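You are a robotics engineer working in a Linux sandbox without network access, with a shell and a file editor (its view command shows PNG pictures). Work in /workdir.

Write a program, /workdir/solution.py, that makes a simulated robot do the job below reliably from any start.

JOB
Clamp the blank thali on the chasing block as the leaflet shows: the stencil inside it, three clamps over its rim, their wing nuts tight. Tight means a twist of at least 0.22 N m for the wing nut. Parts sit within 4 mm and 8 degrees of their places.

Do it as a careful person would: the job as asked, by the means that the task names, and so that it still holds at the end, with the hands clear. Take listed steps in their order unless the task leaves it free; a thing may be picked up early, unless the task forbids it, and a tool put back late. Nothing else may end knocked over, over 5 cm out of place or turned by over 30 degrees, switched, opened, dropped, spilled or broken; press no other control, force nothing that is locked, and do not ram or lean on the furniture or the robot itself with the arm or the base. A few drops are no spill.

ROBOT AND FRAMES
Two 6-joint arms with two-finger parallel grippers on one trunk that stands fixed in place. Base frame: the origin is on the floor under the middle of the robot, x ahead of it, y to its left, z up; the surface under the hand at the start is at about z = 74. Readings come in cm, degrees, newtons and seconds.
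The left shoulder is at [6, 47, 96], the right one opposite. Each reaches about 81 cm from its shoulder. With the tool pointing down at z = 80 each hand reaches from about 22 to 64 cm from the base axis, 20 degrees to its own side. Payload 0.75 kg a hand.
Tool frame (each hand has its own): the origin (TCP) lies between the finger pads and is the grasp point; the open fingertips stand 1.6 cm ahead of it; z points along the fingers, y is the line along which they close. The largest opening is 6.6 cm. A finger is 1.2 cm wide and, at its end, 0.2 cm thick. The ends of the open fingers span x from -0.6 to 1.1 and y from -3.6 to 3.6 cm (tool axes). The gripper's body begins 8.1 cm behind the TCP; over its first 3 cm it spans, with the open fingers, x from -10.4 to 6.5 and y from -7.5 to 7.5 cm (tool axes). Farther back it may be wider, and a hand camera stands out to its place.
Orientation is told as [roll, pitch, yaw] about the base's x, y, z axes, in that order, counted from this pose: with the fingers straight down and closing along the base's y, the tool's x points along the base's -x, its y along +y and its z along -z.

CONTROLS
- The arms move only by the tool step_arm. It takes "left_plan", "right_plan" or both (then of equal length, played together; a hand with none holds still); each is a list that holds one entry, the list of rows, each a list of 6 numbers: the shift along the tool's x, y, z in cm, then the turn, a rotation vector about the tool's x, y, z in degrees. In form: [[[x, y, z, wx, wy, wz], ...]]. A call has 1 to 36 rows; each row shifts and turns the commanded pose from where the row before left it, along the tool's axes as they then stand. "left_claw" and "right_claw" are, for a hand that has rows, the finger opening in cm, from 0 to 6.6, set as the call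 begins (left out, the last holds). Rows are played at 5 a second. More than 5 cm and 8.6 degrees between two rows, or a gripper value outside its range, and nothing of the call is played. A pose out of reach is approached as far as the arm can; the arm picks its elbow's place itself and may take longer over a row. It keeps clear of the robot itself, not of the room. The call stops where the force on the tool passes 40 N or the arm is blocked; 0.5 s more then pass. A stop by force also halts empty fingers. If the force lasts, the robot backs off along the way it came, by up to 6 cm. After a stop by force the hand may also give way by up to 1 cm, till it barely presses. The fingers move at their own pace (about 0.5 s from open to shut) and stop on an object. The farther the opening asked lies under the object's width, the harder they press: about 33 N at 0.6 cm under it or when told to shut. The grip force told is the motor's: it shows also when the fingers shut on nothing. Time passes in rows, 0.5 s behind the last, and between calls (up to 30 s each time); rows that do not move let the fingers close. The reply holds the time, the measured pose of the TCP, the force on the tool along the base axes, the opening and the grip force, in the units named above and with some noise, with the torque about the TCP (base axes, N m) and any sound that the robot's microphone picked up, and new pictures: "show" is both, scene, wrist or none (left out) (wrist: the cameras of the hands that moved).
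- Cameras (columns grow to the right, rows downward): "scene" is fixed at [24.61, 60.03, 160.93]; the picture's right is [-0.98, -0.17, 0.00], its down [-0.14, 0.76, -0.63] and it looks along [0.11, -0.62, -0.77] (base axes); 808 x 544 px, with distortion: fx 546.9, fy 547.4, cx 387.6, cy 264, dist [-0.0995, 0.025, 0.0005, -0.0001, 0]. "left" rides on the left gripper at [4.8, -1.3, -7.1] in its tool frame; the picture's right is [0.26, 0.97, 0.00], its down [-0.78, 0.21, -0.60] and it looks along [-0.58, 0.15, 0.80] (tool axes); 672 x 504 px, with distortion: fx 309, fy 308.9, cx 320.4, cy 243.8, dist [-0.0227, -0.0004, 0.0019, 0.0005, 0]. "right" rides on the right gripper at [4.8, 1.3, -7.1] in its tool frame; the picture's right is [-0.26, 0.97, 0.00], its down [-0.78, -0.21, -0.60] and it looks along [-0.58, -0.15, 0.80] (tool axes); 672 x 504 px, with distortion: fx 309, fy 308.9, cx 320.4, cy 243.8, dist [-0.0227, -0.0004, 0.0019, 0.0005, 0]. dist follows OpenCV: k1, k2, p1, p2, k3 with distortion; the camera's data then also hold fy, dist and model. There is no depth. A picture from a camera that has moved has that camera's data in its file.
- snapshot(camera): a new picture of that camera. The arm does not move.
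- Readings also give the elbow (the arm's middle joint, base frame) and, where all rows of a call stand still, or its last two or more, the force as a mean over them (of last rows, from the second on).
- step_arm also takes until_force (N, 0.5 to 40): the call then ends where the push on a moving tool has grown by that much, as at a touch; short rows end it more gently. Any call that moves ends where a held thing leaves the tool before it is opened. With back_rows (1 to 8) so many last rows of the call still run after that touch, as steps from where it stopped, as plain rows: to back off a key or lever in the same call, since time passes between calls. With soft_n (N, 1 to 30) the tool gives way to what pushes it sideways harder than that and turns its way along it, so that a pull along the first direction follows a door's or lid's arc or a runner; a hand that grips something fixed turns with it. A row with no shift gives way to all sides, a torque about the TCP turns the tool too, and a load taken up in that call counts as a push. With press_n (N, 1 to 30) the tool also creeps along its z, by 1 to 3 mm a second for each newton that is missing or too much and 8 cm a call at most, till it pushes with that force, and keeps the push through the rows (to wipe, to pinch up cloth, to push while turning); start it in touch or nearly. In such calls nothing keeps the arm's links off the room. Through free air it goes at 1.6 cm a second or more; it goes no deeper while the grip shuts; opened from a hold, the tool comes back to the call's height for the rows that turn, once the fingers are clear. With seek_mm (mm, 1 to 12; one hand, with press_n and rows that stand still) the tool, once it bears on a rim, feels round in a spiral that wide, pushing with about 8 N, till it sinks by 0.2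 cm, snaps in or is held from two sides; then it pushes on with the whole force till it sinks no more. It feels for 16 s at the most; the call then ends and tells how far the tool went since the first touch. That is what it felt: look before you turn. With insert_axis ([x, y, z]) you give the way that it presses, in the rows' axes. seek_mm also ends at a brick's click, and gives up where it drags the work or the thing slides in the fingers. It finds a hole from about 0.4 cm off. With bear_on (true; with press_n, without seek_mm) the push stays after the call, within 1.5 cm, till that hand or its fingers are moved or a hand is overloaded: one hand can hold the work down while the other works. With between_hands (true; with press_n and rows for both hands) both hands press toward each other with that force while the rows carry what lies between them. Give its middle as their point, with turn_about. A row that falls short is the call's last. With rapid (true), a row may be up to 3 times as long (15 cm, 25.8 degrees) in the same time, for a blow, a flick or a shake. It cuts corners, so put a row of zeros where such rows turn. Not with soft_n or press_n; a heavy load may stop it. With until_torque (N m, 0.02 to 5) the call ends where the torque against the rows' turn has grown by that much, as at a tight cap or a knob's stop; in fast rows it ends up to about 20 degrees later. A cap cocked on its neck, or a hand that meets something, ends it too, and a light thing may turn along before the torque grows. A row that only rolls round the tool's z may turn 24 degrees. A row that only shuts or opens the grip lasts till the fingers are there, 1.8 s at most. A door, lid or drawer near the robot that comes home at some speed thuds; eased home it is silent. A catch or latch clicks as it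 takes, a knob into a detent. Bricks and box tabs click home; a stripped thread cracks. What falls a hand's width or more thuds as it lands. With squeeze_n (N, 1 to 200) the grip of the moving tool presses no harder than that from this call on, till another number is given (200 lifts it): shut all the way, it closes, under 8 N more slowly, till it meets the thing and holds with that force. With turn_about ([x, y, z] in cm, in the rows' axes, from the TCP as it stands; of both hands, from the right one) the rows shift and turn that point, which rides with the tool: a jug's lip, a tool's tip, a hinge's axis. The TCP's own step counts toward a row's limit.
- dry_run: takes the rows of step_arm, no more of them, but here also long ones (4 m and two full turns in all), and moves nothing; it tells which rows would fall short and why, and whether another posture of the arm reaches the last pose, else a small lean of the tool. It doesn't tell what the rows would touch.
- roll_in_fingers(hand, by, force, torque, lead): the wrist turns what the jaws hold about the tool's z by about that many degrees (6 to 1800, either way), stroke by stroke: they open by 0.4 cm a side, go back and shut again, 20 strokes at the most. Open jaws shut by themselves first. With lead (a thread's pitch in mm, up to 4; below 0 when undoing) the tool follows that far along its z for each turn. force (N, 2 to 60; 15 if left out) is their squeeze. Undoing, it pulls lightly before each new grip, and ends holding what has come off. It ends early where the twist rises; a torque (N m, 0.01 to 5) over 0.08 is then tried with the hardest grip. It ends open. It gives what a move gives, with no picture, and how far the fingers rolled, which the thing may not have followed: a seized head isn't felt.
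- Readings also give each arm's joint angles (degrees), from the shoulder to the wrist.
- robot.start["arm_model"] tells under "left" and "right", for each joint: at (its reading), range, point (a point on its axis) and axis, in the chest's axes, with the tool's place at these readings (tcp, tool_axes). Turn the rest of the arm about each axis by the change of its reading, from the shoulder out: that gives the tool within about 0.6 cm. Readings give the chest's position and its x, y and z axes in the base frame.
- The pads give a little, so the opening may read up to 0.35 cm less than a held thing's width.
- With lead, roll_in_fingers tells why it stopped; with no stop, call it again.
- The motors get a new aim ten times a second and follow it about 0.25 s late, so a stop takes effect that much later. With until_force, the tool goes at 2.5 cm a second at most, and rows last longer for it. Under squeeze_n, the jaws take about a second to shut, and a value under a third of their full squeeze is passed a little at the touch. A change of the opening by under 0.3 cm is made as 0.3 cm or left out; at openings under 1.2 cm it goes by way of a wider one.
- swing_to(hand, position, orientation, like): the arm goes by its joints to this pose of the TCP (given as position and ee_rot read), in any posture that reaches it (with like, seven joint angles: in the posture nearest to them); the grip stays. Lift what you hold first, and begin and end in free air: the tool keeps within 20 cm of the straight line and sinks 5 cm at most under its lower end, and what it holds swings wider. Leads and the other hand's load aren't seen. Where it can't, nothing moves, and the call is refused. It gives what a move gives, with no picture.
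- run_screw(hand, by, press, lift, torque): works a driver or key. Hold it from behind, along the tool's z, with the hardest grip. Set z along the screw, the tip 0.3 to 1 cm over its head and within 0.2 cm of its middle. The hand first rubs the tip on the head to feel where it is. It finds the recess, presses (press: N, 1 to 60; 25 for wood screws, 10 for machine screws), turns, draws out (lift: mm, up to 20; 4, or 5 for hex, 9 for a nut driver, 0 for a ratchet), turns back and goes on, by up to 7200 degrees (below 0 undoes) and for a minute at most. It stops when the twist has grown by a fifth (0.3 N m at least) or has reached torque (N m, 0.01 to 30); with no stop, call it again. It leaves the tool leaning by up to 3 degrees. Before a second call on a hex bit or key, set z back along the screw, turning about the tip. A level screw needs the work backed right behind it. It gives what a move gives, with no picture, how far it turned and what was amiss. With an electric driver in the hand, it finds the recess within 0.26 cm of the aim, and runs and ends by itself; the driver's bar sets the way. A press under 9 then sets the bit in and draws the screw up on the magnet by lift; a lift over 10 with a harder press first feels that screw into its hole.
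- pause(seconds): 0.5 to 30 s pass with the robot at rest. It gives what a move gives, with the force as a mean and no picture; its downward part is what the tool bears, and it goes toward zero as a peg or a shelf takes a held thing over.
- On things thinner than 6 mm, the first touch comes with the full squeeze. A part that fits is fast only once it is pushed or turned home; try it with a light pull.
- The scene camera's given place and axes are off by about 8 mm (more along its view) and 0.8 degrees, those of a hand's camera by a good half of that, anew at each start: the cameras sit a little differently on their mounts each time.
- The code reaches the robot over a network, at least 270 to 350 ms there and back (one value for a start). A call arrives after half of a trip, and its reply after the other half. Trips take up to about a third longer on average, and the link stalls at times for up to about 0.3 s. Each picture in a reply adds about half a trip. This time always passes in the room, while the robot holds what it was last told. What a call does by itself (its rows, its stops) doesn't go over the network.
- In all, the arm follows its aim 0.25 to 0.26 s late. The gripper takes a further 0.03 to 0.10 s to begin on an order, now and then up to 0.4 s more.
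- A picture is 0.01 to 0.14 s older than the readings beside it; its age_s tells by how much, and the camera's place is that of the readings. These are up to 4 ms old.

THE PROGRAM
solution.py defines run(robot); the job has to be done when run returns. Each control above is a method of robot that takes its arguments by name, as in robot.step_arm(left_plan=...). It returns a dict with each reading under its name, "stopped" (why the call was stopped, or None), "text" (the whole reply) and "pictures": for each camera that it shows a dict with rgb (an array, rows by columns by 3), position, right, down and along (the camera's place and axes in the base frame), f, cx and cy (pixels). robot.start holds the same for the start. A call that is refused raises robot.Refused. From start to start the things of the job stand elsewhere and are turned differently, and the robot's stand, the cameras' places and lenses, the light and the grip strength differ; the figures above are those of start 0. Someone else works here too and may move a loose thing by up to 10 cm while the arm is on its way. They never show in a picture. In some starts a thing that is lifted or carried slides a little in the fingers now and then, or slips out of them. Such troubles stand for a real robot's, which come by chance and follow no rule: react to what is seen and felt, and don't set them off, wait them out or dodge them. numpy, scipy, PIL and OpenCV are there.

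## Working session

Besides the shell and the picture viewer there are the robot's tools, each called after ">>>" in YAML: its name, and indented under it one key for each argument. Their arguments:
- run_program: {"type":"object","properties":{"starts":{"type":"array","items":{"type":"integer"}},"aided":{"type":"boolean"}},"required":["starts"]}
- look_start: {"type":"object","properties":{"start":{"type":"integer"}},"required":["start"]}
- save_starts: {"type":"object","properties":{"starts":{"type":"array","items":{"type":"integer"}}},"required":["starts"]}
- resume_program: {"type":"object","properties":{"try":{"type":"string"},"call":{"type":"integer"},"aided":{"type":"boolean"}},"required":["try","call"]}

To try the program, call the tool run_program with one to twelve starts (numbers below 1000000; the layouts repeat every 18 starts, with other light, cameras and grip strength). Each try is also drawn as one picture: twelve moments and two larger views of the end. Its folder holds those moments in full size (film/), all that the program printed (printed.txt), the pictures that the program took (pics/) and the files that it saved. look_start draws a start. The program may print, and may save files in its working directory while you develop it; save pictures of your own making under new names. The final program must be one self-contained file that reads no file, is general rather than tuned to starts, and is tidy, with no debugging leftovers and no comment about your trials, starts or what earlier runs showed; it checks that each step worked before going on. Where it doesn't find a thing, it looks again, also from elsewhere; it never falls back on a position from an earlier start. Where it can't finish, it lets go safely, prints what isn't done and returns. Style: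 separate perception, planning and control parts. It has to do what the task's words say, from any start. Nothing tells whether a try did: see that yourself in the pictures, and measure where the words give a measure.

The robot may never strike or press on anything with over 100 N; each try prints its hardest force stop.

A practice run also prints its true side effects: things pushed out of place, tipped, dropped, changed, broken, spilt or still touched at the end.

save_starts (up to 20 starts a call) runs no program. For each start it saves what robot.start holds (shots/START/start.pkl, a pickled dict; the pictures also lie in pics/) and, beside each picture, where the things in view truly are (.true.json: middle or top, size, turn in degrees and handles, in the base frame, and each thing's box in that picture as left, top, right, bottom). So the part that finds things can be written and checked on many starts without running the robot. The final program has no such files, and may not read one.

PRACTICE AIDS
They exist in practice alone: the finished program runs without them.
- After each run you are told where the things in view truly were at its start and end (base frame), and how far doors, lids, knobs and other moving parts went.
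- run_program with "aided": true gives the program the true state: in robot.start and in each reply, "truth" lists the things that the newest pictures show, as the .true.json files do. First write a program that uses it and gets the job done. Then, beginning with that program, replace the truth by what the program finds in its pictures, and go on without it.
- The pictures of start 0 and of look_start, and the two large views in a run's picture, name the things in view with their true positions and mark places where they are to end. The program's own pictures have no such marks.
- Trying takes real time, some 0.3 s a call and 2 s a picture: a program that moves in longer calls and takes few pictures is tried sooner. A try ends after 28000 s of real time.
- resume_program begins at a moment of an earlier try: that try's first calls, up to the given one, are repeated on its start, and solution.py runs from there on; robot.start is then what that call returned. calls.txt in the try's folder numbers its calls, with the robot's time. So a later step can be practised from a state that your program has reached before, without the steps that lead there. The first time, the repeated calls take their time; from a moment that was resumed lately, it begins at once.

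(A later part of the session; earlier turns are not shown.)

```bash
cd /workdir && wc -l src/*.py && cat src/a_head.py src/b_geometry.py src/c_models.py
```

```text
   18 src/a_head.py
  114 src/b_geometry.py
  336 src/c_models.py
  248 src/d_perception.py
  264 src/e_finding.py
   87 src/f_planning.py
  249 src/g_tasks.py
  168 src/h_control.py
  413 src/i_job.py
 1897 total
"""Clamp the thali on the chasing block: thali, stencil, three clamps, three wing nuts.

The hand cameras find every part by fitting its edges. The block serves as a turntable: both
hands turn it so that each stud comes within reach. Lengths are in cm, angles in degrees.
"""
from contextlib import suppress
from dataclasses import dataclass, field, replace
from functools import cache, cached_property

import cv2
import numpy as np
from numpy.linalg import inv, norm
from scipy.spatial import ConvexHull
from scipy.spatial.transform import Rotation


class Trouble(Exception):
    """A step did not work out; the caller may look again and retry."""
# ======================================================================================
# Geometry and kinematics (poses are 4 x 4 matrices; most functions also take stacks)
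# ======================================================================================

def rot(axis, degrees):
    a = np.radians(degrees)
    i, j = {'x': (1, 2), 'y': (2, 0), 'z': (0, 1)}[axis]
    T = np.zeros(np.shape(a) + (4, 4)) + np.eye(4)
    T[..., i, i] = T[..., j, j] = np.cos(a)
    T[..., j, i], T[..., i, j] = np.sin(a), -np.sin(a)
    return T


def shift(x=0., y=0., z=0.):
    p = np.stack(np.broadcast_arrays(x, y, z), -1)
    T = np.zeros(p.shape[:-1] + (4, 4)) + np.eye(4)
    T[..., :3, 3] = p
    return T


def frame(R, p):
    T = shift(*np.moveaxis(np.asarray(p, float), -1, 0)) + np.zeros(np.shape(R)[:-2] + (4, 4))
    T[..., :3, :3] = R
    return T


def twist(x):
    """Pose from a shift and a rotation vector."""
    x = np.asarray(x, float)
    return frame(Rotation.from_rotvec(x[..., 3:], degrees=True).as_matrix(), x[..., :3])


def untwist(T):
    return np.concatenate([T[..., :3, 3], Rotation.from_matrix(T[..., :3, :3]).as_rotvec(degrees=True)], -1)


def apply(T, points):
    return points @ np.swapaxes(T[..., :3, :3], -1, -2) + T[..., None, :3, 3]


def spot(T, point=(0, 0, 0)):
    return T[..., :3, :3] @ np.asarray(point, float) + T[..., :3, 3]


def unit(v):
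    return v / np.maximum(norm(v, axis=-1, keepdims=True), 1e-9)


def wrap(angle, period=360):
    return (angle + period / 2) % period - period / 2


def bearing(v):
    return np.degrees(np.arctan2(v[..., 1], v[..., 0]))


def yaw(T):
    return bearing(T[..., :2, 0])


def arccos(c):
    return np.degrees(np.arccos(np.clip(c, -1, 1)))


def tilt(T):
    return arccos(T[..., 2, 2])


def swing(a, b):
    """The least turn that takes direction a to direction b."""
    a, b = unit(np.asarray(a, float)), unit(np.asarray(b, float))
    v = unit(np.cross(a, b)) * arccos((a * b).sum(-1))[..., None]
    return twist(np.concatenate([0 * v, v], -1))


def grid(*axes):
    return [a.ravel() for a in np.meshgrid(*axes, indexing='ij')]


def span(limit, step):
    n = round(limit / step)
    return np.arange(-n, n + 1) * step


def jacobian(f, x, h=1e-3):
    y = f(x)
    return y, np.stack([(f(x + h * e) - y) / h for e in np.eye(len(x))], -1)


UP = np.array([0., 0, 1])
DOWN = rot('y', 180)
SIDES = ('left', 'right')
SHOULDER = {'left': np.array([6., 47, 96]), 'right': np.array([6., -47, 96])}
ELBOW_OFFSET, LINK, HAND_LENGTH = 5.955, 30., 19.98


def forward(side, q):
    a = np.moveaxis(q, -1, 0)
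    return (shift(*SHOULDER[side]) @ rot('z', a[0]) @ rot('y', a[1]) @ shift(ELBOW_OFFSET, 0, LINK)
            @ rot('y', a[2]) @ shift(z=LINK) @ rot('z', a[3]) @ rot('y', a[4]) @ rot('z', a[5])
            @ shift(z=HAND_LENGTH))


def inverse(side, T):
    """Elbow-up joint angles; a pose out of reach gives a stretched elbow."""
    wrist = spot(T, (0, 0, -HAND_LENGTH)) - SHOULDER[side]
    upper, skew = np.hypot(ELBOW_OFFSET, LINK), np.degrees(np.arctan2(ELBOW_OFFSET, LINK))
    bend = np.radians(arccos(((wrist ** 2).sum(-1) - upper ** 2 - LINK ** 2) / (2 * upper * LINK)))
    waist, elbow = bearing(wrist), np.degrees(bend) + skew
    shoulder = arccos(unit(wrist)[..., 2]) - skew - np.degrees(
        np.arctan2(LINK * np.sin(bend), upper + LINK * np.cos(bend)))
    W = rot('y', -shoulder - elbow) @ rot('z', -waist) @ T
    return np.stack([waist, shoulder, elbow, bearing(W[..., :2, 2]), tilt(W),
                     np.degrees(np.arctan2(W[..., 2, 1], -W[..., 2, 0]))], -1)
# ======================================================================================
# Models of the things and of the hand
# ======================================================================================

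def ring(r, z, n, x=0., y=0.):
    a = np.arange(n) * 2 * np.pi / n
    return np.c_[x + r * np.cos(a), y + r * np.sin(a), np.full(n, z)]


def corners(xs, ys, zs):
    return np.stack(grid(xs, ys, zs), -1).astype(float)


class Shape:
    """Edges to look for in pictures, and convex solids that hide things and must not be hit."""

    def __init__(self, step=1.):
        self.step, self.solids, self.cones = step, [], []
        self.points, self.tangents = np.zeros((0, 3)), np.zeros((0, 3))

    def add(self, points, tangents):
        self.points, self.tangents = np.r_[self.points, points], np.r_[self.tangents, unit(tangents)]

    def line(self, *knots):
        for a, b in zip(np.array(knots, float), np.array(knots[1:], float)):
            n = max(1, round(norm(b - a) / self.step))
            self.add(a + (np.arange(n)[:, None] + .5) / n * (b - a), np.tile(b - a, (n, 1)))

    def circle(self, r, z, x=0., y=0.):
        p = ring(r, z, max(10, int(2 * np.pi * r / self.step)), x, y)
        self.add(p, np.cross(UP, p - (x, y, z)))

    def solid(self, vertices):
        self.solids.append(np.array(vertices, float))
        return self

    def cone(self, r0, z0, r1, z1, x=0., y=0., marks=0, sides=12):
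        """A round solid whose outline is looked for at so many heights."""
        self.cones += [(x, y, r0 + t * (r1 - r0), z0 + t * (z1 - z0), (r1 - r0) / (z1 - z0))
                       for t in (np.arange(marks) + .5) / max(marks, 1)]
        self.solid(np.r_[ring(r0, z0, sides, x, y), ring(r1, z1, sides, x, y)])

    @cached_property
    def faces(self):
        return [np.unique(ConvexHull(v).equations.round(4), axis=0) for v in self.solids]

    @cached_property
    def vertices(self):
        return np.concatenate(self.solids)

    @cached_property
    def middle(self):
        return (self.vertices.min(0) + self.vertices.max(0)) / 2

    def hides(self, eye, points):
        planes = np.concatenate(self.faces)
        starts = np.cumsum([0] + [len(f) for f in self.faces[:-1]])
        rate = (eye - points) @ planes[:, :3].T
        t = -(points @ planes[:, :3].T + planes[:, 3] + .02) / np.where(np.abs(rate) < 1e-9, 1e-9, rate)
        enter = np.maximum.reduceat(np.where(rate < 0, t, 0), starts, 1)
        leave = np.minimum.reduceat(np.where(rate >= 0, t, 1), starts, 1)
        return (np.maximum(enter, 0) < np.minimum(leave, 1)).any(1)

    def edges(self, eye):
        """The edge points that show from the eye, and their directions."""
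        points, tangents = [self.points], [self.tangents]
        if self.cones:
            x, y, r, z, slope = np.array(self.cones).T
            toward = eye[:2] - np.c_[x, y]
            half = arccos((r + slope * (eye[2] - z)) / norm(toward, axis=1))
            for a in np.radians([bearing(toward) - half, bearing(toward) + half]):
                points.append(np.c_[x + r * np.cos(a), y + r * np.sin(a), z])
                tangents.append(unit(np.c_[slope * np.cos(a), slope * np.sin(a), np.ones(len(a))]))
        points, tangents = np.concatenate(points), np.concatenate(tangents)
        shown = ~self.hides(eye, points)
        return points[shown], tangents[shown]

    def distance(self, points, horizon=7.):
        """Signed distance from the solids, up to the horizon."""
        result = np.full(len(points), horizon)

        def within(vertices, p):
            return ((p > vertices.min(0) - horizon) & (p < vertices.max(0) + horizon)).all(1)

        near = np.flatnonzero(within(self.vertices, points))
        for vertices, planes in zip(self.solids, self.faces):
            i = near[within(vertices, points[near])]
            result[i] = np.minimum(result[i], (points[i] @ planes[:, :3].T + planes[:, 3]).max(1))
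        return result


TABLE_HEIGHT, BOARD_HEIGHT = 74., 1.2
RACK, RACK_HEIGHT = ((-11.85, -8.1), (-33.5, -16.5)), 2.2
BLOCK_RADIUS, BLOCK_TOP, PAD_TOP = 13.5, 4.5, 4.8
STUD_CIRCLE, STUD_TOP, CLAMP_TOP = 10.29, 9.4, 7.7
STUDS = rot('z', np.array([0, 120, 240])) @ shift(STUD_CIRCLE)
THALI_RADIUS, THALI_WALL, THALI_HEIGHT, THALI_FLOOR = 8.5, .2, 2., .2
STENCIL_RADIUS, KNOB_RADIUS, KNOB_TOP, LEAF_PITCH = 7.95, 1.18, 3.4, 30
CLAMP_NOSE, CLAMP_HEEL, CLAMP_HEIGHT, CLAMP_BAR = -2.6, 2.7, 3.2, .9
WING = np.array([(.83, .26), (1.68, .7), (2.09, 1.75), (2.11, 2.04), (1.93, 2.29), (1.56, 2.41),
                 (1.17, 2.3), (.7, 1.24)])
NUT_LEAD, THREAD_PITCH = 1., .125
FINGER_TIP, FINGER_MIDDLE, OPEN = 1.6, .25, 6.6


def block_shape(studs=True):
    s = Shape(.6)
    for r, z in ((BLOCK_RADIUS, BLOCK_TOP - .29), (8., PAD_TOP), (BLOCK_RADIUS, 3.), (BLOCK_RADIUS, 1.)):
        s.circle(r, z)
    s.cone(BLOCK_RADIUS, 0, BLOCK_RADIUS, BLOCK_TOP - .29, sides=48)
    s.cone(BLOCK_RADIUS, BLOCK_TOP - .29, BLOCK_RADIUS - .29, BLOCK_TOP, sides=48)
    for stud in STUDS if studs else ():
        x, y, _ = spot(stud)
        s.cone(.39, BLOCK_TOP, .39, STUD_TOP - .08, x, y, marks=20)
        s.circle(.32, STUD_TOP, x, y)
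        for place, height in (((2.2, 1.4, 0), 1.), ((2.2, -1.4, 0), 1.), ((-5.785, 7.803, 0), .8)):
            s.cone(.29, BLOCK_TOP, .29, BLOCK_TOP + height, *spot(stud, place)[:2], marks=4, sides=8)
    return s


def board_shape():
    """The felt board with its frame, the rack and the pegs; x points away from the robot."""
    s = Shape(.5)
    for (x0, x1), (y0, y1), z in (((-14.4, 14.4), (-35.4, 35.4), 0), (*RACK, 0), (*RACK, RACK_HEIGHT)):
        s.line((x0, y0, z), (x1, y0, z), (x1, y1, z), (x0, y1, z), (x0, y0, z))
    s.solid(corners((-15, 15), (-36, 36), (-BOARD_HEIGHT, 0)))
    s.solid(corners(*RACK, (0, RACK_HEIGHT)))
    s.solid(corners((-10.3, -9.7), (-32, -18), (RACK_HEIGHT, 3.2)))
    for y in (17, 24.5, 32):
        s.cone(.3, 0, .3, .8, -10, y, sides=8)
        s.circle(.3, .8, -10, y)
    return s


def thali_shape():
    s = Shape(.35)
    inner = THALI_RADIUS - THALI_WALL
    for r, z in ((THALI_RADIUS, THALI_HEIGHT), (inner, THALI_HEIGHT), (8.33, .13)):
        s.circle(r, z)
    s.cone(8.1, 0, 8.1, THALI_FLOOR, sides=24)
    section = ((8.15, 0), (8.33, 0), (inner + .04, THALI_HEIGHT), (THALI_RADIUS, THALI_HEIGHT))
    wall = np.stack([ring(r, z, 24) for r, z in section], 1)
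    for k in range(24):
        s.solid(np.r_[wall[k - 1], wall[k]])
    return s


def stencil_shape(leaves=True):
    s = Shape(.4)
    s.circle(STENCIL_RADIUS, .15)
    s.cone(STENCIL_RADIUS, 0, STENCIL_RADIUS, .15, sides=24)
    s.cone(.75, .15, .75, 1.4)
    s.cone(KNOB_RADIUS, 1.4, KNOB_RADIUS, 2.85, marks=8)
    s.cone(KNOB_RADIUS, 2.85, .7, KNOB_TOP)
    leaf = np.array([(2.4, 0, .15), (3.5, .3, .15), (4.5, .5, .15), (5.3, .57, .15), (6.1, .35, .15), (6.92, 0, .15)])
    for angle in range(0, 360 * leaves, LEAF_PITCH):
        for sign in (-1, 1):
            s.line(*apply(rot('z', angle), leaf * (1, sign, 1)))
    return s


def clamp_shape():
    s = Shape(.2)
    under, inner = CLAMP_HEIGHT - CLAMP_BAR, CLAMP_HEEL - 1
    outline = [(CLAMP_NOSE, CLAMP_HEIGHT), (CLAMP_HEEL, CLAMP_HEIGHT), (CLAMP_HEEL, 0), (inner, 0),
               (inner, under), (CLAMP_NOSE, under)]
    for y in (-1, 1):
        s.line(*[(x, y, z) for x, z in outline + outline[:1]])
    for x, z in outline:
        s.line((x, -1, z), (x, 1, z))
    s.circle(.46, CLAMP_HEIGHT)
    s.circle(.46, under)
    s.solid(corners((CLAMP_NOSE, CLAMP_HEEL), (-1, 1), (under, CLAMP_HEIGHT)))
    return s.solid(corners((inner, CLAMP_HEEL), (-1, 1), (0, CLAMP_HEIGHT)))


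def nut_shape():
    s = Shape(.16)
    for r, z in ((.95, 0), (.82, 1.2), (.415, 0), (.415, 1.2)):
        s.circle(r, z)
    s.cone(.95, 0, .82, 1.2, marks=7, sides=16)
    for sign in (-1, 1):
        faces = [[(sign * x, y, z) for x, z in WING] for y in (-.175, .175)]
        s.line(*faces[0])
        s.line(*faces[1])
        s.solid(faces[0] + faces[1])
    return s


def finger_point(gap, sign, x, y, z):
    """A point of one finger: x from its middle line, y outward from its pad."""
    return FINGER_MIDDLE + x, sign * (gap / 2 + y + .101 * (FINGER_TIP - z)), z


def finger_section(gap, sign, back):
    """The four corners of a finger so far behind its tip."""
    z, thick = FINGER_TIP - back, .196 + .342 * min(back, 6)
    return np.array([finger_point(gap, sign, x, y, z) for x, y in (
        (-.484 - .364 * min(back, 5.5), 0), (.484 + .22 * back, 0),
        (.484 + .2 * back, thick), (-.484 - .2 * back, thick))])


def finger_shape(gap):
    s = Shape(.22)
    for sign in (-1, 1):
        tip, low, high = (finger_section(gap, sign, back) for back in (0, 3.2, 5.5))
        s.line(tip[1], tip[0], high[0])
        s.line(tip[2], low[2])
        s.solid(np.r_[tip, high, finger_section(gap, sign, 7.6)])
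        knuckle = [(2 + x, sign * (gap / 2 + y), -5 + z) for x, z, _ in ring(1.1, 0, 8) for y in (.2, 2.7)]
        s.solid(knuckle + [(x, sign * (gap / 2 + y), z) for x, z in ((-1.9, -6), (1.3, -8)) for y in (.2, 2.9)])
    return s


def finger_balls(gap, backs):
    """Corners of the fingers as rows of x, y, z and the room that each of these points needs."""
    balls = np.array([(*p, .12 * back) for sign in (-1, 1) for back in backs for p in finger_section(1, sign, back)])
    return balls + np.multiply.outer(np.subtract(gap, 1) / 2, np.sign(balls) * (0, 1, 0, 0))


def hand_balls(side, gap):
    body = [(2, y, -5, 1.9) for y in span(4.4, 2.2)]
    body += [(x, y, -8.5, 2.3) for x in (-1, 1) for y in span(6.3, 2.1)]
    body += [(x, y, -11.3, 2.4) for x in (-5, -7.2, -9.4) for y in (-1.2, 1.2)]
    body += [(5.4, 1.3 if side == 'right' else -1.3, -7.9, 2.3)] + [(0, 0, z, 4.8) for z in (-13, -16.5, -20)]
    fingers = finger_balls(gap, (0, .5, 1, 1.6, 2.3, 3, 4, 5, 6, 7))
    return np.concatenate([fingers, np.broadcast_to(body, np.shape(gap) + np.shape(body))], -2)


def hand_shape():
    """A hull round the whole hand, for the other one to keep away from."""
    boxes = (((-3.3, 3.3), (-8.6, 8.6), (-6.2, -10.8)), ((-11.8, -3), (-3.6, 3.6), (-9, -13.7)),
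             ((3, 7.7), (-3.6, 3.6), (-5.6, -10.2)), ((-4, 4), (-4, 4), (-10, -25)), ((-.5, 1), (-2, 2), (0, FINGER_TIP)))
    return Shape().solid(np.concatenate([corners(*box) for box in boxes]))


def room_shape():
    """The robot's own trunk and shoulder posts."""
    s = Shape().solid(corners((-30, 16.9), (-70, 70), (0, 83.5)))
    for x, y, z in SHOULDER.values():
        s.cone(10, 83, 8, z + 4, x, y)
    return s


BLOCK, BLOCK_RIMS, BOARD, ROOM = block_shape(), block_shape(studs=False), board_shape(), room_shape()
THALI, STENCIL, CLAMP, NUT, HAND = thali_shape(), stencil_shape(), clamp_shape(), nut_shape(), hand_shape()
TABLE = Shape().solid(corners((-200, 200), (-200, 200), (-30, -BOARD_HEIGHT)))
UNSEEN = Shape().solid(corners((0, 200), (-200, 200), (70, 87))).solid(corners((60, 200), (-200, 200), (70, 101)))
CLUTTER = Shape().solid(corners((-35, 15), (-60, 60), (0, 3.3)))
LEAFLET_ZONE = Shape().solid([(x, y, z) for x, z in ((15, -2), (22, 26), (60, 26), (60, -2)) for y in (-36, 36)])


@dataclass(frozen=True)
class Colour:
    hue: tuple
    tolerance: tuple
    brightness: tuple

    def likeness(self, tones):
        low, high = self.brightness
        bright = np.clip(np.minimum(tones[..., 2] - low, high - tones[..., 2]) / .2 + .5, 0, 1)
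        off = (((tones[..., :2] - self.hue) / self.tolerance) ** 2).sum(-1)
        return (bright / (1 + off ** 2)).astype(np.float32)


FELT = Colour((-.37, .2), (.17, .15), (3.5, 5.2))
BRASS = Colour((.04, .28), (.075, .14), (4.45, 6))
STEEL = Colour((-.04, -.04), (.08, .09), (4.7, 6))
BLACK_STEEL = Colour((-.04, -.06), (.11, .12), (3, 5))


@dataclass
class Pinch:
    """Pairs of opposite spots on a part; the tool may pitch about the line that joins them."""
    pairs: np.ndarray
    flaw: float = 0.
    spares: tuple = (1.3, .6)
    depths: tuple = (.55, .9)
    leans: tuple = (-15, 0, 15)


def turned(pair, *angles):
    return apply(rot('z', np.array(angles)), np.array(pair, float))


@dataclass(eq=False)
class Kind:
    """A kind of part. Heights are the block's for the seat, and counted from the seat for the rest."""
    name: str
    shape: Shape
    colour: Colour
    radius: float
    count: int
    seat_height: float
    seat_pitch: float
    hover: float
    entry: float
    pinches: list
    rests: tuple = ((0, 0, 1),)
    lookalikes: tuple = ()

    @property
    def small(self):
        return self.count > 1

    def seats(self, stud):
        """Every right pose on the block."""
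        centre = np.eye(4) if stud is None else STUDS[stud]
        return centre @ shift(z=self.seat_height) @ rot('z', np.arange(0, 360, self.seat_pitch))


def turn_about(point, axis, degrees):
    return shift(*point) @ twist(np.r_[0, 0, 0, degrees * unit(np.array(axis))]) @ shift(*-np.array(point))


THALIS = Kind('thali', THALI, BRASS, 8., 1, PAD_TOP, 10, 1.2, 6.,
              [Pinch(turned([(8.26, 0, 1.55), (8.46, 0, 1.55)], *range(0, 360, 15)), 0, (2.2,), (1.,), (0,))])
STENCILS = Kind('stencil', STENCIL, STEEL, 8., 1, PAD_TOP + THALI_FLOOR, LEAF_PITCH, 2.4, 6.,
                [Pinch(turned([(-KNOB_RADIUS, 0, 2.15), (KNOB_RADIUS, 0, 2.15)], *range(0, 180, 15)), 0, (2.2,), (.8,), (0,))])
CLAMPS = Kind('clamp', CLAMP, BLACK_STEEL, 1.6, 3, BLOCK_TOP, 360, 2.95, 5.5,
              [Pinch([[(1.9, -1, 2.6), (1.9, 1, 2.6)]]),
               Pinch([[(x, -1, 2.9), (x, 1, 2.9)] for x in (.6, -1.2)], .5, depths=(.55,)),
               Pinch([[(CLAMP_NOSE, 0, 2.8), (CLAMP_HEEL, 0, 2.8)]], .6),
               Pinch([[(-1.2, 0, 2.3), (-1.2, 0, 3.2)], [(2.2, 0, 0), (2.2, 0, 3.2)], [(1.7, 0, 1), (2.7, 0, 1)]], .8,
                     depths=(.7,))],
              ((.47, 0, .88), (0, 1, 0), (0, -1, 0), (-1, 0, 0)),
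              [turn_about((.05, 0, 2.75), axis, 180) for axis in np.eye(3)] + [turn_about((2.7, 0, 3.2), (1, 0, 1), 180)])
NUTS = Kind('wing nut', NUT, BRASS, 1.2, 3, STUD_TOP - NUT_LEAD, 15, 1.35, 3.5,
            [Pinch([[(-2.1, 0, 1.95), (2.1, 0, 1.95)]]),
             Pinch(turned([(0, -.89, .6), (0, .89, .6)], 0, -25, 25), .3, depths=(.45,)),
             Pinch(turned([(-1.7, 0, .75), (2.05, 0, 2.1)], 0, 180), 1.5, depths=(.55,)),
             Pinch(turned([(.75, 0, 0), (1.4, 0, 2.38)], 0, 180), 1.5, depths=(.55,)),
             Pinch(turned([(1.5, -.17, 1.6), (1.5, .17, 1.6)], 0, 180), 1., depths=(.55,))],
            ((0, 0, 1), (0, 1, -.2), (0, -1, -.2)),
            [turn_about((0, 0, 1.2), (1, 0, 0), angle) for angle in (-50, 50)])
KINDS = (THALIS, STENCILS, CLAMPS, NUTS)
```

```bash
cd /workdir && cat src/i_job.py
```

```text
# ======================================================================================
# The job
# ======================================================================================

SURVEY = ((30, 38), (50, 38), (50, 20), (30, 20), (28, 2), (46, 2))
PARKING = {side: shift(29, np.sign(place[1]) * 41, 102) @ DOWN for side, place in SHOULDER.items()}
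ATTEMPTS = 8
FORK_GAP, FORK_PLAY, FORK_END, TIGHT = 2.5, 50, 125, .6


def note(*words):
    pass


class Eyes:
    """Moves the hands about in free air, and keeps the scene up to date with their cameras."""

    def __init__(self, rig):
        self.rig, self.arms, self.calibration = rig, list(rig.arms.values()), rig.calibration
        self.scene = Scene(rig.calibration)

    def travel(self, arm, goal, load=None, alone=True, **options):
        other = self.arms[arm is self.arms[0]]
        if alone:
            self.park(other)
        balls = hand_balls(arm.side, OPEN)
        if load is not None:
            balls = np.r_[balls, np.c_[load, np.full(len(load), .3)]]
        path = route(arm.side, arm.joints, inverse(arm.side, goal), self.scene.hazards() + [(HAND, other.tool)], balls)
        stop = self.rig.follow({arm: paced(arm.side, path, 3.5 if load is None else 2.2)}, **options)
        if stop:
            raise Trouble(f'stopped on the way: {stop}')

    def park(self, arm):
        if norm(spot(arm.tool) - spot(PARKING[arm.side])) > 4:
            self.travel(arm, PARKING[arm.side], alone=False)

    def look(self, arm, target, distance, slant=0., earlier=()):
        eyes = [spot(view.pose) for view in earlier]
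        goal = viewpoint(arm, self.scene.hazards(), np.array(target, float), distance, slant, eyes)
        self.travel(arm, goal, claws={arm: OPEN}, look=True)
        return self.rig.view(arm)

    def survey(self, arm):
        outward = np.sign(SHOULDER[arm.side][1])
        return (self.look(arm, (x, y * outward, TABLE_HEIGHT + 1), 32) for x, y in SURVEY)

    def nearest_arm(self, place):
        return min(self.arms, key=lambda arm: norm(place - SHOULDER[arm.side]) + .3 * norm(place - spot(arm.tool)))

    def calibrate(self):
        """Learn the cameras' mounts and the joints' errors, and find the block and the board."""
        shots = []
        for arm in self.arms:
            self.park(arm)
        for arm in self.arms[::-1]:
            pictures = [self.rig.robot.start['pictures'][arm.side]]
            for _ in self.survey(arm):
                pictures.append(arm.picture)
                shots.append((arm, arm.picture, arm.readings, arm.gap))
            self.calibration.mount[arm.side], quality = camera_mount(pictures, self.calibration.mount[arm.side])
            arm.cast = colour_cast([View(picture, None) for picture in pictures[1:]])
            if self.scene.home is None:
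                found = block_in(self.rig.view(arm), shift(46, 0, TABLE_HEIGHT + BOARD_HEIGHT), 22)
                self.calibration.block_moved(found.pose, 10, 30)
                self.scene.home = found.pose
            views = []
            for distance, slant in ((34, 10), (28, 30), (24, 30), (28, 40), (24, 30)):
                views.append(self.look(arm, spot(self.scene.block, (0, 0, 4)), distance, slant, views))
                shots.append((arm, arm.picture, arm.readings, arm.gap))
                self.sight_block(arm, views[-1], search=len(views) < 3)
        views = [self.rig.posed(*shot) for shot in shots]
        self.scene.board, self.scene.home = find_board(views, self.scene.block).pose, self.scene.block
        return views

    def sight_block(self, arm, view, hiding=(), search=False):
        """The block's pose as this view shows it. The sighting also refines the calibration."""
        block, others = self.scene.block, self.scene.work()[1:] + list(hiding)
        found = best(fit([view], BLOCK, block, reaches, (.6, 2), others) for reaches in ((14, 10, 7, 4, 3, 2), (5, 3, 2, 2)))
        if search and found.quality < .72:
            pose = block_in(view, block, 12).pose
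            pose = pose @ rot('z', -120 * round(yaw(inv(block) @ pose) / 120))
            others = [(shape, pose @ inv(block) @ place) for shape, place in others]
            found = best([found, fit([view], BLOCK, pose, (5, 3, 2, 2), (.6, 2), others)])
        note('block', found.quality, found.count, untwist(inv(block) @ found.pose))
        if found.quality > .5 and found.count > 40:
            self.calibration.update(arm.side, arm.readings, inv(view.pose) @ found.pose, found.information)
        return found

    def find_block(self, arm):
        views = []
        for _ in range(4):
            views.append(self.look(arm, spot(self.scene.block, (0, 0, 4)), 26, 25, views))
            if self.sight_block(arm, views[-1], search=True).quality > .6:
                return
        raise Trouble('the block is not where it was')

    def inspect(self, kind, place):
        """Look closely at a place; a part of this kind that lies there joins the loose ones."""
        arm, views = self.nearest_arm(place), []
        for slant in (0, 35, 35, 25, 45, 15):
            views.append(self.look(arm, place, 16 if kind.small else 24, slant, views))
            if len(views) >= 3:
                found = (small_part_in if kind.small else disc_in)(views, kind, place, self.scene.solids())
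                note('inspect', kind.name, place, found.quality, spot(found.pose), tilt(found.pose))
                if not .3 < found.quality < .58:
                    break
        if found.quality > .48:
            self.scene.loose.append(Part(kind, grounded(kind.shape, found.pose, self.scene.solids())))

    def take_stock(self, views):
        for kind in KINDS:
            for place in self.scene.candidates(views, kind)[:self.scene.missing(kind) + 3]:
                known = any(p.kind is kind and norm((p.middle - place)[:2]) < 2.6 for p in self.scene.loose)
                if self.scene.missing(kind) and not known:
                    self.inspect(kind, place)

    def restock(self, kind):
        views = []
        for arm in self.arms[::1 if kind in (THALIS, NUTS) else -1]:
            if self.scene.missing(kind):
                views += self.survey(arm)
                self.take_stock(views)


class Job:
    """The leaflet's steps, each checked, with recovery from whatever goes wrong on the way."""

    def __init__(self, robot):
        self.rig = Rig(robot)
        self.eyes = Eyes(self.rig)
        self.arms, self.scene = self.eyes.arms, self.eyes.scene
        self.failures, self.rests, self.carried, self.holder = [], 0, None, None

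    def work(self):
        """Take the steps in their order; after trouble, get clear and go on from the state that is found."""
        for _ in range(ATTEMPTS):
            try:
                while self.step():
                    pass
                return
            except Trouble as trouble:
                note('TROUBLE', trouble)
                self.recover()

    def step(self):
        scene = self.scene
        slack = [nut for nut in scene.on_block(NUTS) if not nut.tight]
        due = [kind for kind in KINDS if scene.free_studs(kind)]
        if scene.board is None:
            self.eyes.take_stock(self.eyes.calibrate())
        elif slack:
            self.tighten(slack[0])
            self.turn_block(-scene.turned)
        elif due:
            self.advance(due[0])
        elif abs(scene.turned) > 12:
            self.turn_block(-scene.turned)
        else:
            return False
        return True

    def recover(self):
        """Lift the hands clear, and lay down what one of them still holds."""
        with suppress(Trouble):
            for arm in self.arms:
                holding = self.carried and self.holder[0] is arm and arm.gap > .5 * self.carried.widths[0]
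                if not holding:
                    self.rig.hold([arm], 3, claws={arm: arm.gap + 1.3}, squeeze_n=200)
                rise = np.clip(self.scene.block[2, 3] + 14 - spot(arm.tool)[2], 0, STANDOFF)
                if rise > 0:
                    self.rig.line(arm, shift(z=rise) @ arm.tool)
                if holding:
                    self.lay_down(*self.holder, check=False)
        if self.carried and self.holder[0].gap > .5 * self.carried.widths[0]:
            note('STUCK')
        self.carried = None

    # ---- turning the block ----

    def turn_block(self, turn, within=7.):
        goal = yaw(self.scene.block) + turn
        for _ in range(10):
            left = wrap(goal - yaw(self.scene.block))
            if abs(left) < within:
                return
            self.stroke(left)
        raise Trouble('the block does not turn')

    def stroke(self, turn):
        """Hold two studs and carry the block round, and back toward its own place."""
        start = self.scene.block
        turn, holds = plan_stroke(self.arms, self.scene, turn)
        note('STROKE', turn, [(k, lean_of(h).round()) for k, h in holds])
        for arm, (stud, hold) in zip(self.arms, holds):
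            self.eyes.travel(arm, withdrawn(start @ hold, STANDOFF), alone=arm is self.arms[0], claws={arm: HANDLE_GAP}, look=True)
            self.eyes.sight_block(arm, self.rig.view(arm))
            self.descend(arm, self.scene.block @ hold, 2.)
            note('handle', spot(arm.tool) - spot(self.scene.block @ hold))
        on_nut = any(self.scene.nut_on(stud) for stud, _ in holds)
        self.rig.hold(self.arms, 6, claws=dict.fromkeys(self.arms, 0), squeeze_n=12 if on_nut else 200)
        note('gaps', [arm.gap for arm in self.arms])
        start = self.scene.block
        holds = [inv(start) @ arm.tool for arm in self.arms]
        goal, block, aimed = shift(*self.scene.home[:2, 3], start[2, 3]) @ rot('z', yaw(start) + turn), start, start
        for _ in range(3 if min(arm.gap for arm in self.arms) > .4 else 0):
            way = untwist(inv(block) @ goal)
            if abs(way[5]) < 3:
                break
            way *= 1 if block is start else min(1, 12 / abs(way[5]))
            blocks = aimed @ twist(np.linspace(0, 1, int(abs(way[5]) / 3) + 3)[1:, None] * way)
            stop = self.rig.follow({arm: inverse(arm.side, blocks @ hold) for arm, hold in zip(self.arms, holds)}, free=False)
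            aimed, block = blocks[-1], held_block(start, holds, [arm.tool for arm in self.arms])
            note('turned', stop, untwist(inv(goal) @ block), *[self.rig.robot.last[a.side + '_ft_force'] for a in self.arms])
            if stop:
                break
        self.rig.relax(self.arms)
        self.rig.hold(self.arms, 3, claws=dict.fromkeys(self.arms, HANDLE_GAP), squeeze_n=200)
        self.rig.follow({arm: straight(arm.side, arm.tool, withdrawn(arm.tool, STANDOFF), 5) for arm in self.arms})
        self.rig.calibration.block_moved(block, 1, 5)
        self.eyes.find_block(self.arms[1])
        note('stroke', turn, untwist(inv(start) @ self.scene.block), untwist(inv(self.scene.home) @ self.scene.block))

    def descend(self, arm, tool, free):
        """Come down on a pose from above, correcting the way while still so far off."""
        self.rig.line(arm, withdrawn(tool, free), 1.2)
        self.rig.settle(arm, withdrawn(tool, free), .15, .3, 3)
        self.rig.line(arm, tool, .6, free=False)
        self.rig.nudge(arm, tool)

    # ---- moving a part ----

    def advance(self, kind):
        """One try at getting a further part of this kind onto its seat."""
        self.eyes.restock(kind)
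        parts = [part for part in self.scene.loose if part.kind is kind]
        plan = plan_transfer(self.arms, parts, self.scene, self.failures, 2 * self.rests)
        if plan.arm is None:
            self.scene.loose = [part for part in self.scene.loose if part not in parts]
            raise Trouble(f'no {kind.name} within reach')
        note('PLAN', kind.name, plan.arm.side, plan.cost, 'seated', plan.seated, 'turn', plan.turn, 'at', plan.part.middle, tilt(plan.part.pose),
             'width', plan.grasp.widths, 'leans', lean_of(plan.part.pose @ inv(plan.grasp.grips)), lean_of(plan.target @ inv(plan.grasp.grips)))
        self.turn_block(plan.turn)
        self.pick(plan.arm, plan.part, plan.grasp)
        if plan.seated:
            self.mount(plan.arm, plan.part, plan.stud)
        else:
            self.lay_down(plan.arm, plan.part)

    def pick(self, arm, part, grasp):
        kind, tool = part.kind, part.pose @ inv(grasp.grips)
        self.failures.append(tool)
        self.eyes.travel(arm, withdrawn(tool, STANDOFF), claws={arm: grasp.openings}, look=True)
        self.scene.loose.remove(part)
        seen = fit([self.rig.view(arm)], kind.shape, part.pose, (10, 6, 4, 3, 2), (.3, 2), self.scene.solids())
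        change = spot(seen.pose @ inv(part.pose) @ tool) - spot(tool)
        note('pre', seen.quality, change)
        if seen.quality < .42 or norm(change) > .8:
            self.failures.pop()
            raise Trouble(f'the {kind.name} is no longer there')
        tool = shift(*change) @ tool
        self.descend(arm, tool, 1.5)
        note('down', spot(arm.tool) - spot(tool))
        part.pose = shift(*change) @ part.pose
        self.carried, self.holder = Grasps(inv(arm.tool) @ part.pose, grasp.widths, grasp.openings, 0.)[None], (arm, part)
        self.rig.hold([arm], 4, claws={arm: 0})
        note('gap', arm.gap, grasp.widths)
        self.rig.line(arm, shift(z=STANDOFF + 1) @ arm.tool, 1.2, look=True)
        self.check_grip(arm, part, self.rig.view(arm))
        self.failures.pop()

    def check_grip(self, arm, part, view):
        """Measure how the part lies in the fingers."""
        tool = view.pose @ inv(arm.mount)
        seen = held_part_in(view, part.kind, tool, self.carried.grips[0], ())
        note('grip', seen.quality, arm.gap, untwist(inv(self.carried.grips[0]) @ inv(tool) @ seen.pose))
        if seen.quality < .4 or (arm.gap < .4 and self.carried.widths[0] > .8):
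            raise Trouble(f'the {part.kind.name} is not in the fingers')
        self.carried.grips[0], part.pose = inv(tool) @ seen.pose, seen.pose
        return seen

    def carry(self, arm, part, pose):
        grip = self.carried.grips[0]
        self.eyes.travel(arm, pose @ inv(grip), apply(grip, part.kind.shape.vertices[::2]), look=True)

    def aim(self, arm, part, seat):
        """From one picture: the tool's pose that puts the part on its seat, and how far off the part is now."""
        view, tool = self.rig.view(arm), arm.tool
        held = self.check_grip(arm, part, view).pose
        block = self.eyes.sight_block(arm, view, [(part.kind.shape, held)])
        if block.quality < .4:
            raise Trouble('the block does not show')
        off = inv(block.pose @ seat) @ held
        if part.kind in (THALIS, NUTS):
            seat = seat @ rot('z', yaw(off))
            off = inv(block.pose @ seat) @ held
        note('aim', untwist(off))
        return arm.tool @ inv(tool) @ block.pose @ seat @ inv(self.carried.grips[0]), untwist(off)

    def mount(self, arm, part, stud):
        kind = part.kind
        plan = plan_mount(arm, part, self.carried, self.scene, [stud], np.zeros(1), np.zeros(1))
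        note('mount', plan.cost, plan.stud)
        if plan.cost > 9:
            return self.lay_down(arm, part)
        self.carry(arm, part, self.scene.block @ shift(z=kind.entry) @ plan.target)
        goal, off = self.aim(arm, part, plan.target)
        for _ in range(4):
            self.rig.line(arm, shift(z=kind.hover + .4) @ goal, .8)
            for _ in range(3):
                self.rig.settle(arm, shift(z=kind.hover) @ goal)
                goal, off = self.aim(arm, part, plan.target)
                if norm(off[:2]) < .1 and norm(off[3:]) < 2.5:
                    break
            self.lower(arm, goal, kind.hover)
            goal, off = self.aim(arm, part, plan.target)
            if off[2] < .3 and norm(off[:2]) < .4:
                break
        else:
            raise Trouble(f'the {kind.name} does not go onto its seat')
        self.release(arm)
        self.check_seat(arm, kind, plan.target @ rot('z', yaw(inv(self.scene.block @ plan.target) @ part.pose) * (kind is NUTS)), plan.stud)

    def lower(self, arm, goal, height):
        """Go down in short steps, feeling sideways where the part does not follow."""
        bias = np.zeros(3)
        for level in np.linspace(height, -.1, int(height / 1.1) + 2)[1:]:
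            target = shift(z=level) @ goal
            for k in range(7):
                feel = spot(rot('z', 137 * k), (.12 * max(k - 1, 0) ** .5, 0, 0))
                self.rig.line(arm, shift(*bias + feel) @ target, .35, free=False)
                miss = spot(target) - spot(arm.tool)
                note('lower', level, miss)
                bias[:2] = np.clip(bias[:2] + .6 * miss[:2], -.4, .4)
                if miss[2] > -.42:
                    break
            else:
                return

    def release(self, arm):
        self.rig.hold([arm], 3, claws={arm: self.carried.openings[0]})
        self.carried = None
        self.rig.line(arm, withdrawn(arm.tool, STANDOFF + 1), 1.2)

    def lay_down(self, arm, part, check=True):
        plan = plan_rest(arm, part, self.carried, self.scene)
        if plan.grasp is None:
            raise Trouble(f'nowhere to lay the {part.kind.name} down')
        pose = self.scene.block @ plan.target
        self.rests += 1
        self.carry(arm, part, shift(z=STANDOFF) @ pose)
        if check:
            self.check_grip(arm, part, self.rig.view(arm))
        self.rig.line(arm, shift(z=-.1) @ pose @ inv(self.carried.grips[0]), .8, free=False)
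        self.release(arm)
        self.eyes.inspect(part.kind, spot(pose, part.kind.shape.middle))

    def check_seat(self, arm, kind, seat, stud):
        """Look at a part that was let go on its seat; it counts as mounted only if it sits right."""
        views, others = [], self.scene.work()
        for slant in (25, 40):
            views.append(self.eyes.look(arm, spot(self.scene.block @ seat, kind.shape.middle), 17 if kind.small else 25, slant, views))
        block = fit(views, BLOCK, self.scene.block, (6, 4, 3, 2), (.3, 1), others[1:] + [(kind.shape, self.scene.block @ seat)]).pose
        turns = (-40, -20, 0, 20, 40) if kind is NUTS else (-8, 0, 8)
        seen = best(fit(views, kind.shape, block @ seat @ rot('z', turn), (10, 6, 4, 3, 2), (.4, 8), others) for turn in turns)
        off = inv(block @ seat) @ seen.pose
        note('SEAT', kind.name, seen.quality, untwist(off))
        askew = tilt(off) > (10 if kind is NUTS else 5 if kind.small else 1.5) or (kind in (STENCILS, CLAMPS) and abs(yaw(off)) > 6)
        if seen.quality < .45:
            raise Trouble(f'the {kind.name} is not on its seat')
        if askew or norm(off[:2, 3]) > .33 or off[2, 3] > .35:
            self.scene.loose.append(Part(kind, seen.pose))
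            raise Trouble(f'the {kind.name} sits askew')
        self.scene.mounted.append(Part(kind, seat @ off, stud))
        self.rests = 0

    # ---- tightening ----

    def tighten(self, nut):
        """Straddle the wings with the fingers and turn the nut by half turns, till it is tight."""
        arm, turn, attitude = plan_fork(self.arms, self.scene, nut)
        note('FORK', arm.side, turn, lean_of(attitude))
        self.turn_block(turn)
        tool = square_to(fork_tools(self.scene.block, nut.stud, attitude), (self.scene.block @ nut.pose)[:3, 0])
        tool = rolled_to(arm, tool, wrap(inverse(arm.side, tool)[5] + 15, 180) - 15)
        self.eyes.travel(arm, shift(z=STANDOFF) @ tool, claws={arm: FORK_GAP}, look=True)
        self.eyes.sight_block(arm, self.rig.view(arm))
        tool = fork_tools(self.scene.block, nut.stud, frame(tool[:3, :3], (0, 0, 0)))
        self.rig.line(arm, shift(z=2.3) @ tool)
        for k in range(20):
            self.rig.settle(arm, shift(z=2.3) @ tool, .2, .3, 3)
            self.rig.line(arm, tool, .8, free=False)
            miss = spot(arm.tool) - spot(tool)
            stop = self.rig.roll(arm, FORK_END - arm.joints[5], 12, until_torque=.3)
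            note('fork', k, miss, arm.joints[5], arm.torque, stop)
            if stop:
                for _ in range(8):
                    self.rig.roll(arm, 2, 2)
                    note('  more', arm.joints[5], arm.aim[5] - arm.readings[5], arm.torque)
                    if abs(arm.torque[2]) > TIGHT:
                        nut.tight = True
                        break
            reached = arm.joints[5]
            self.rig.roll(arm, -35, 20)
            self.rig.line(arm, shift(z=2.3) @ arm.tool)
            if nut.tight:
                break
            square = wrap(reached - FORK_PLAY + 15, 180) - 15 if stop else reached - FORK_PLAY - 180
            self.rig.roll(arm, square - arm.joints[5], 22)
            tool = rolled_to(arm, tool, square)
        self.rig.line(arm, shift(z=3) @ arm.tool)
        if not nut.tight:
            raise Trouble('the nut does not get tight')
```

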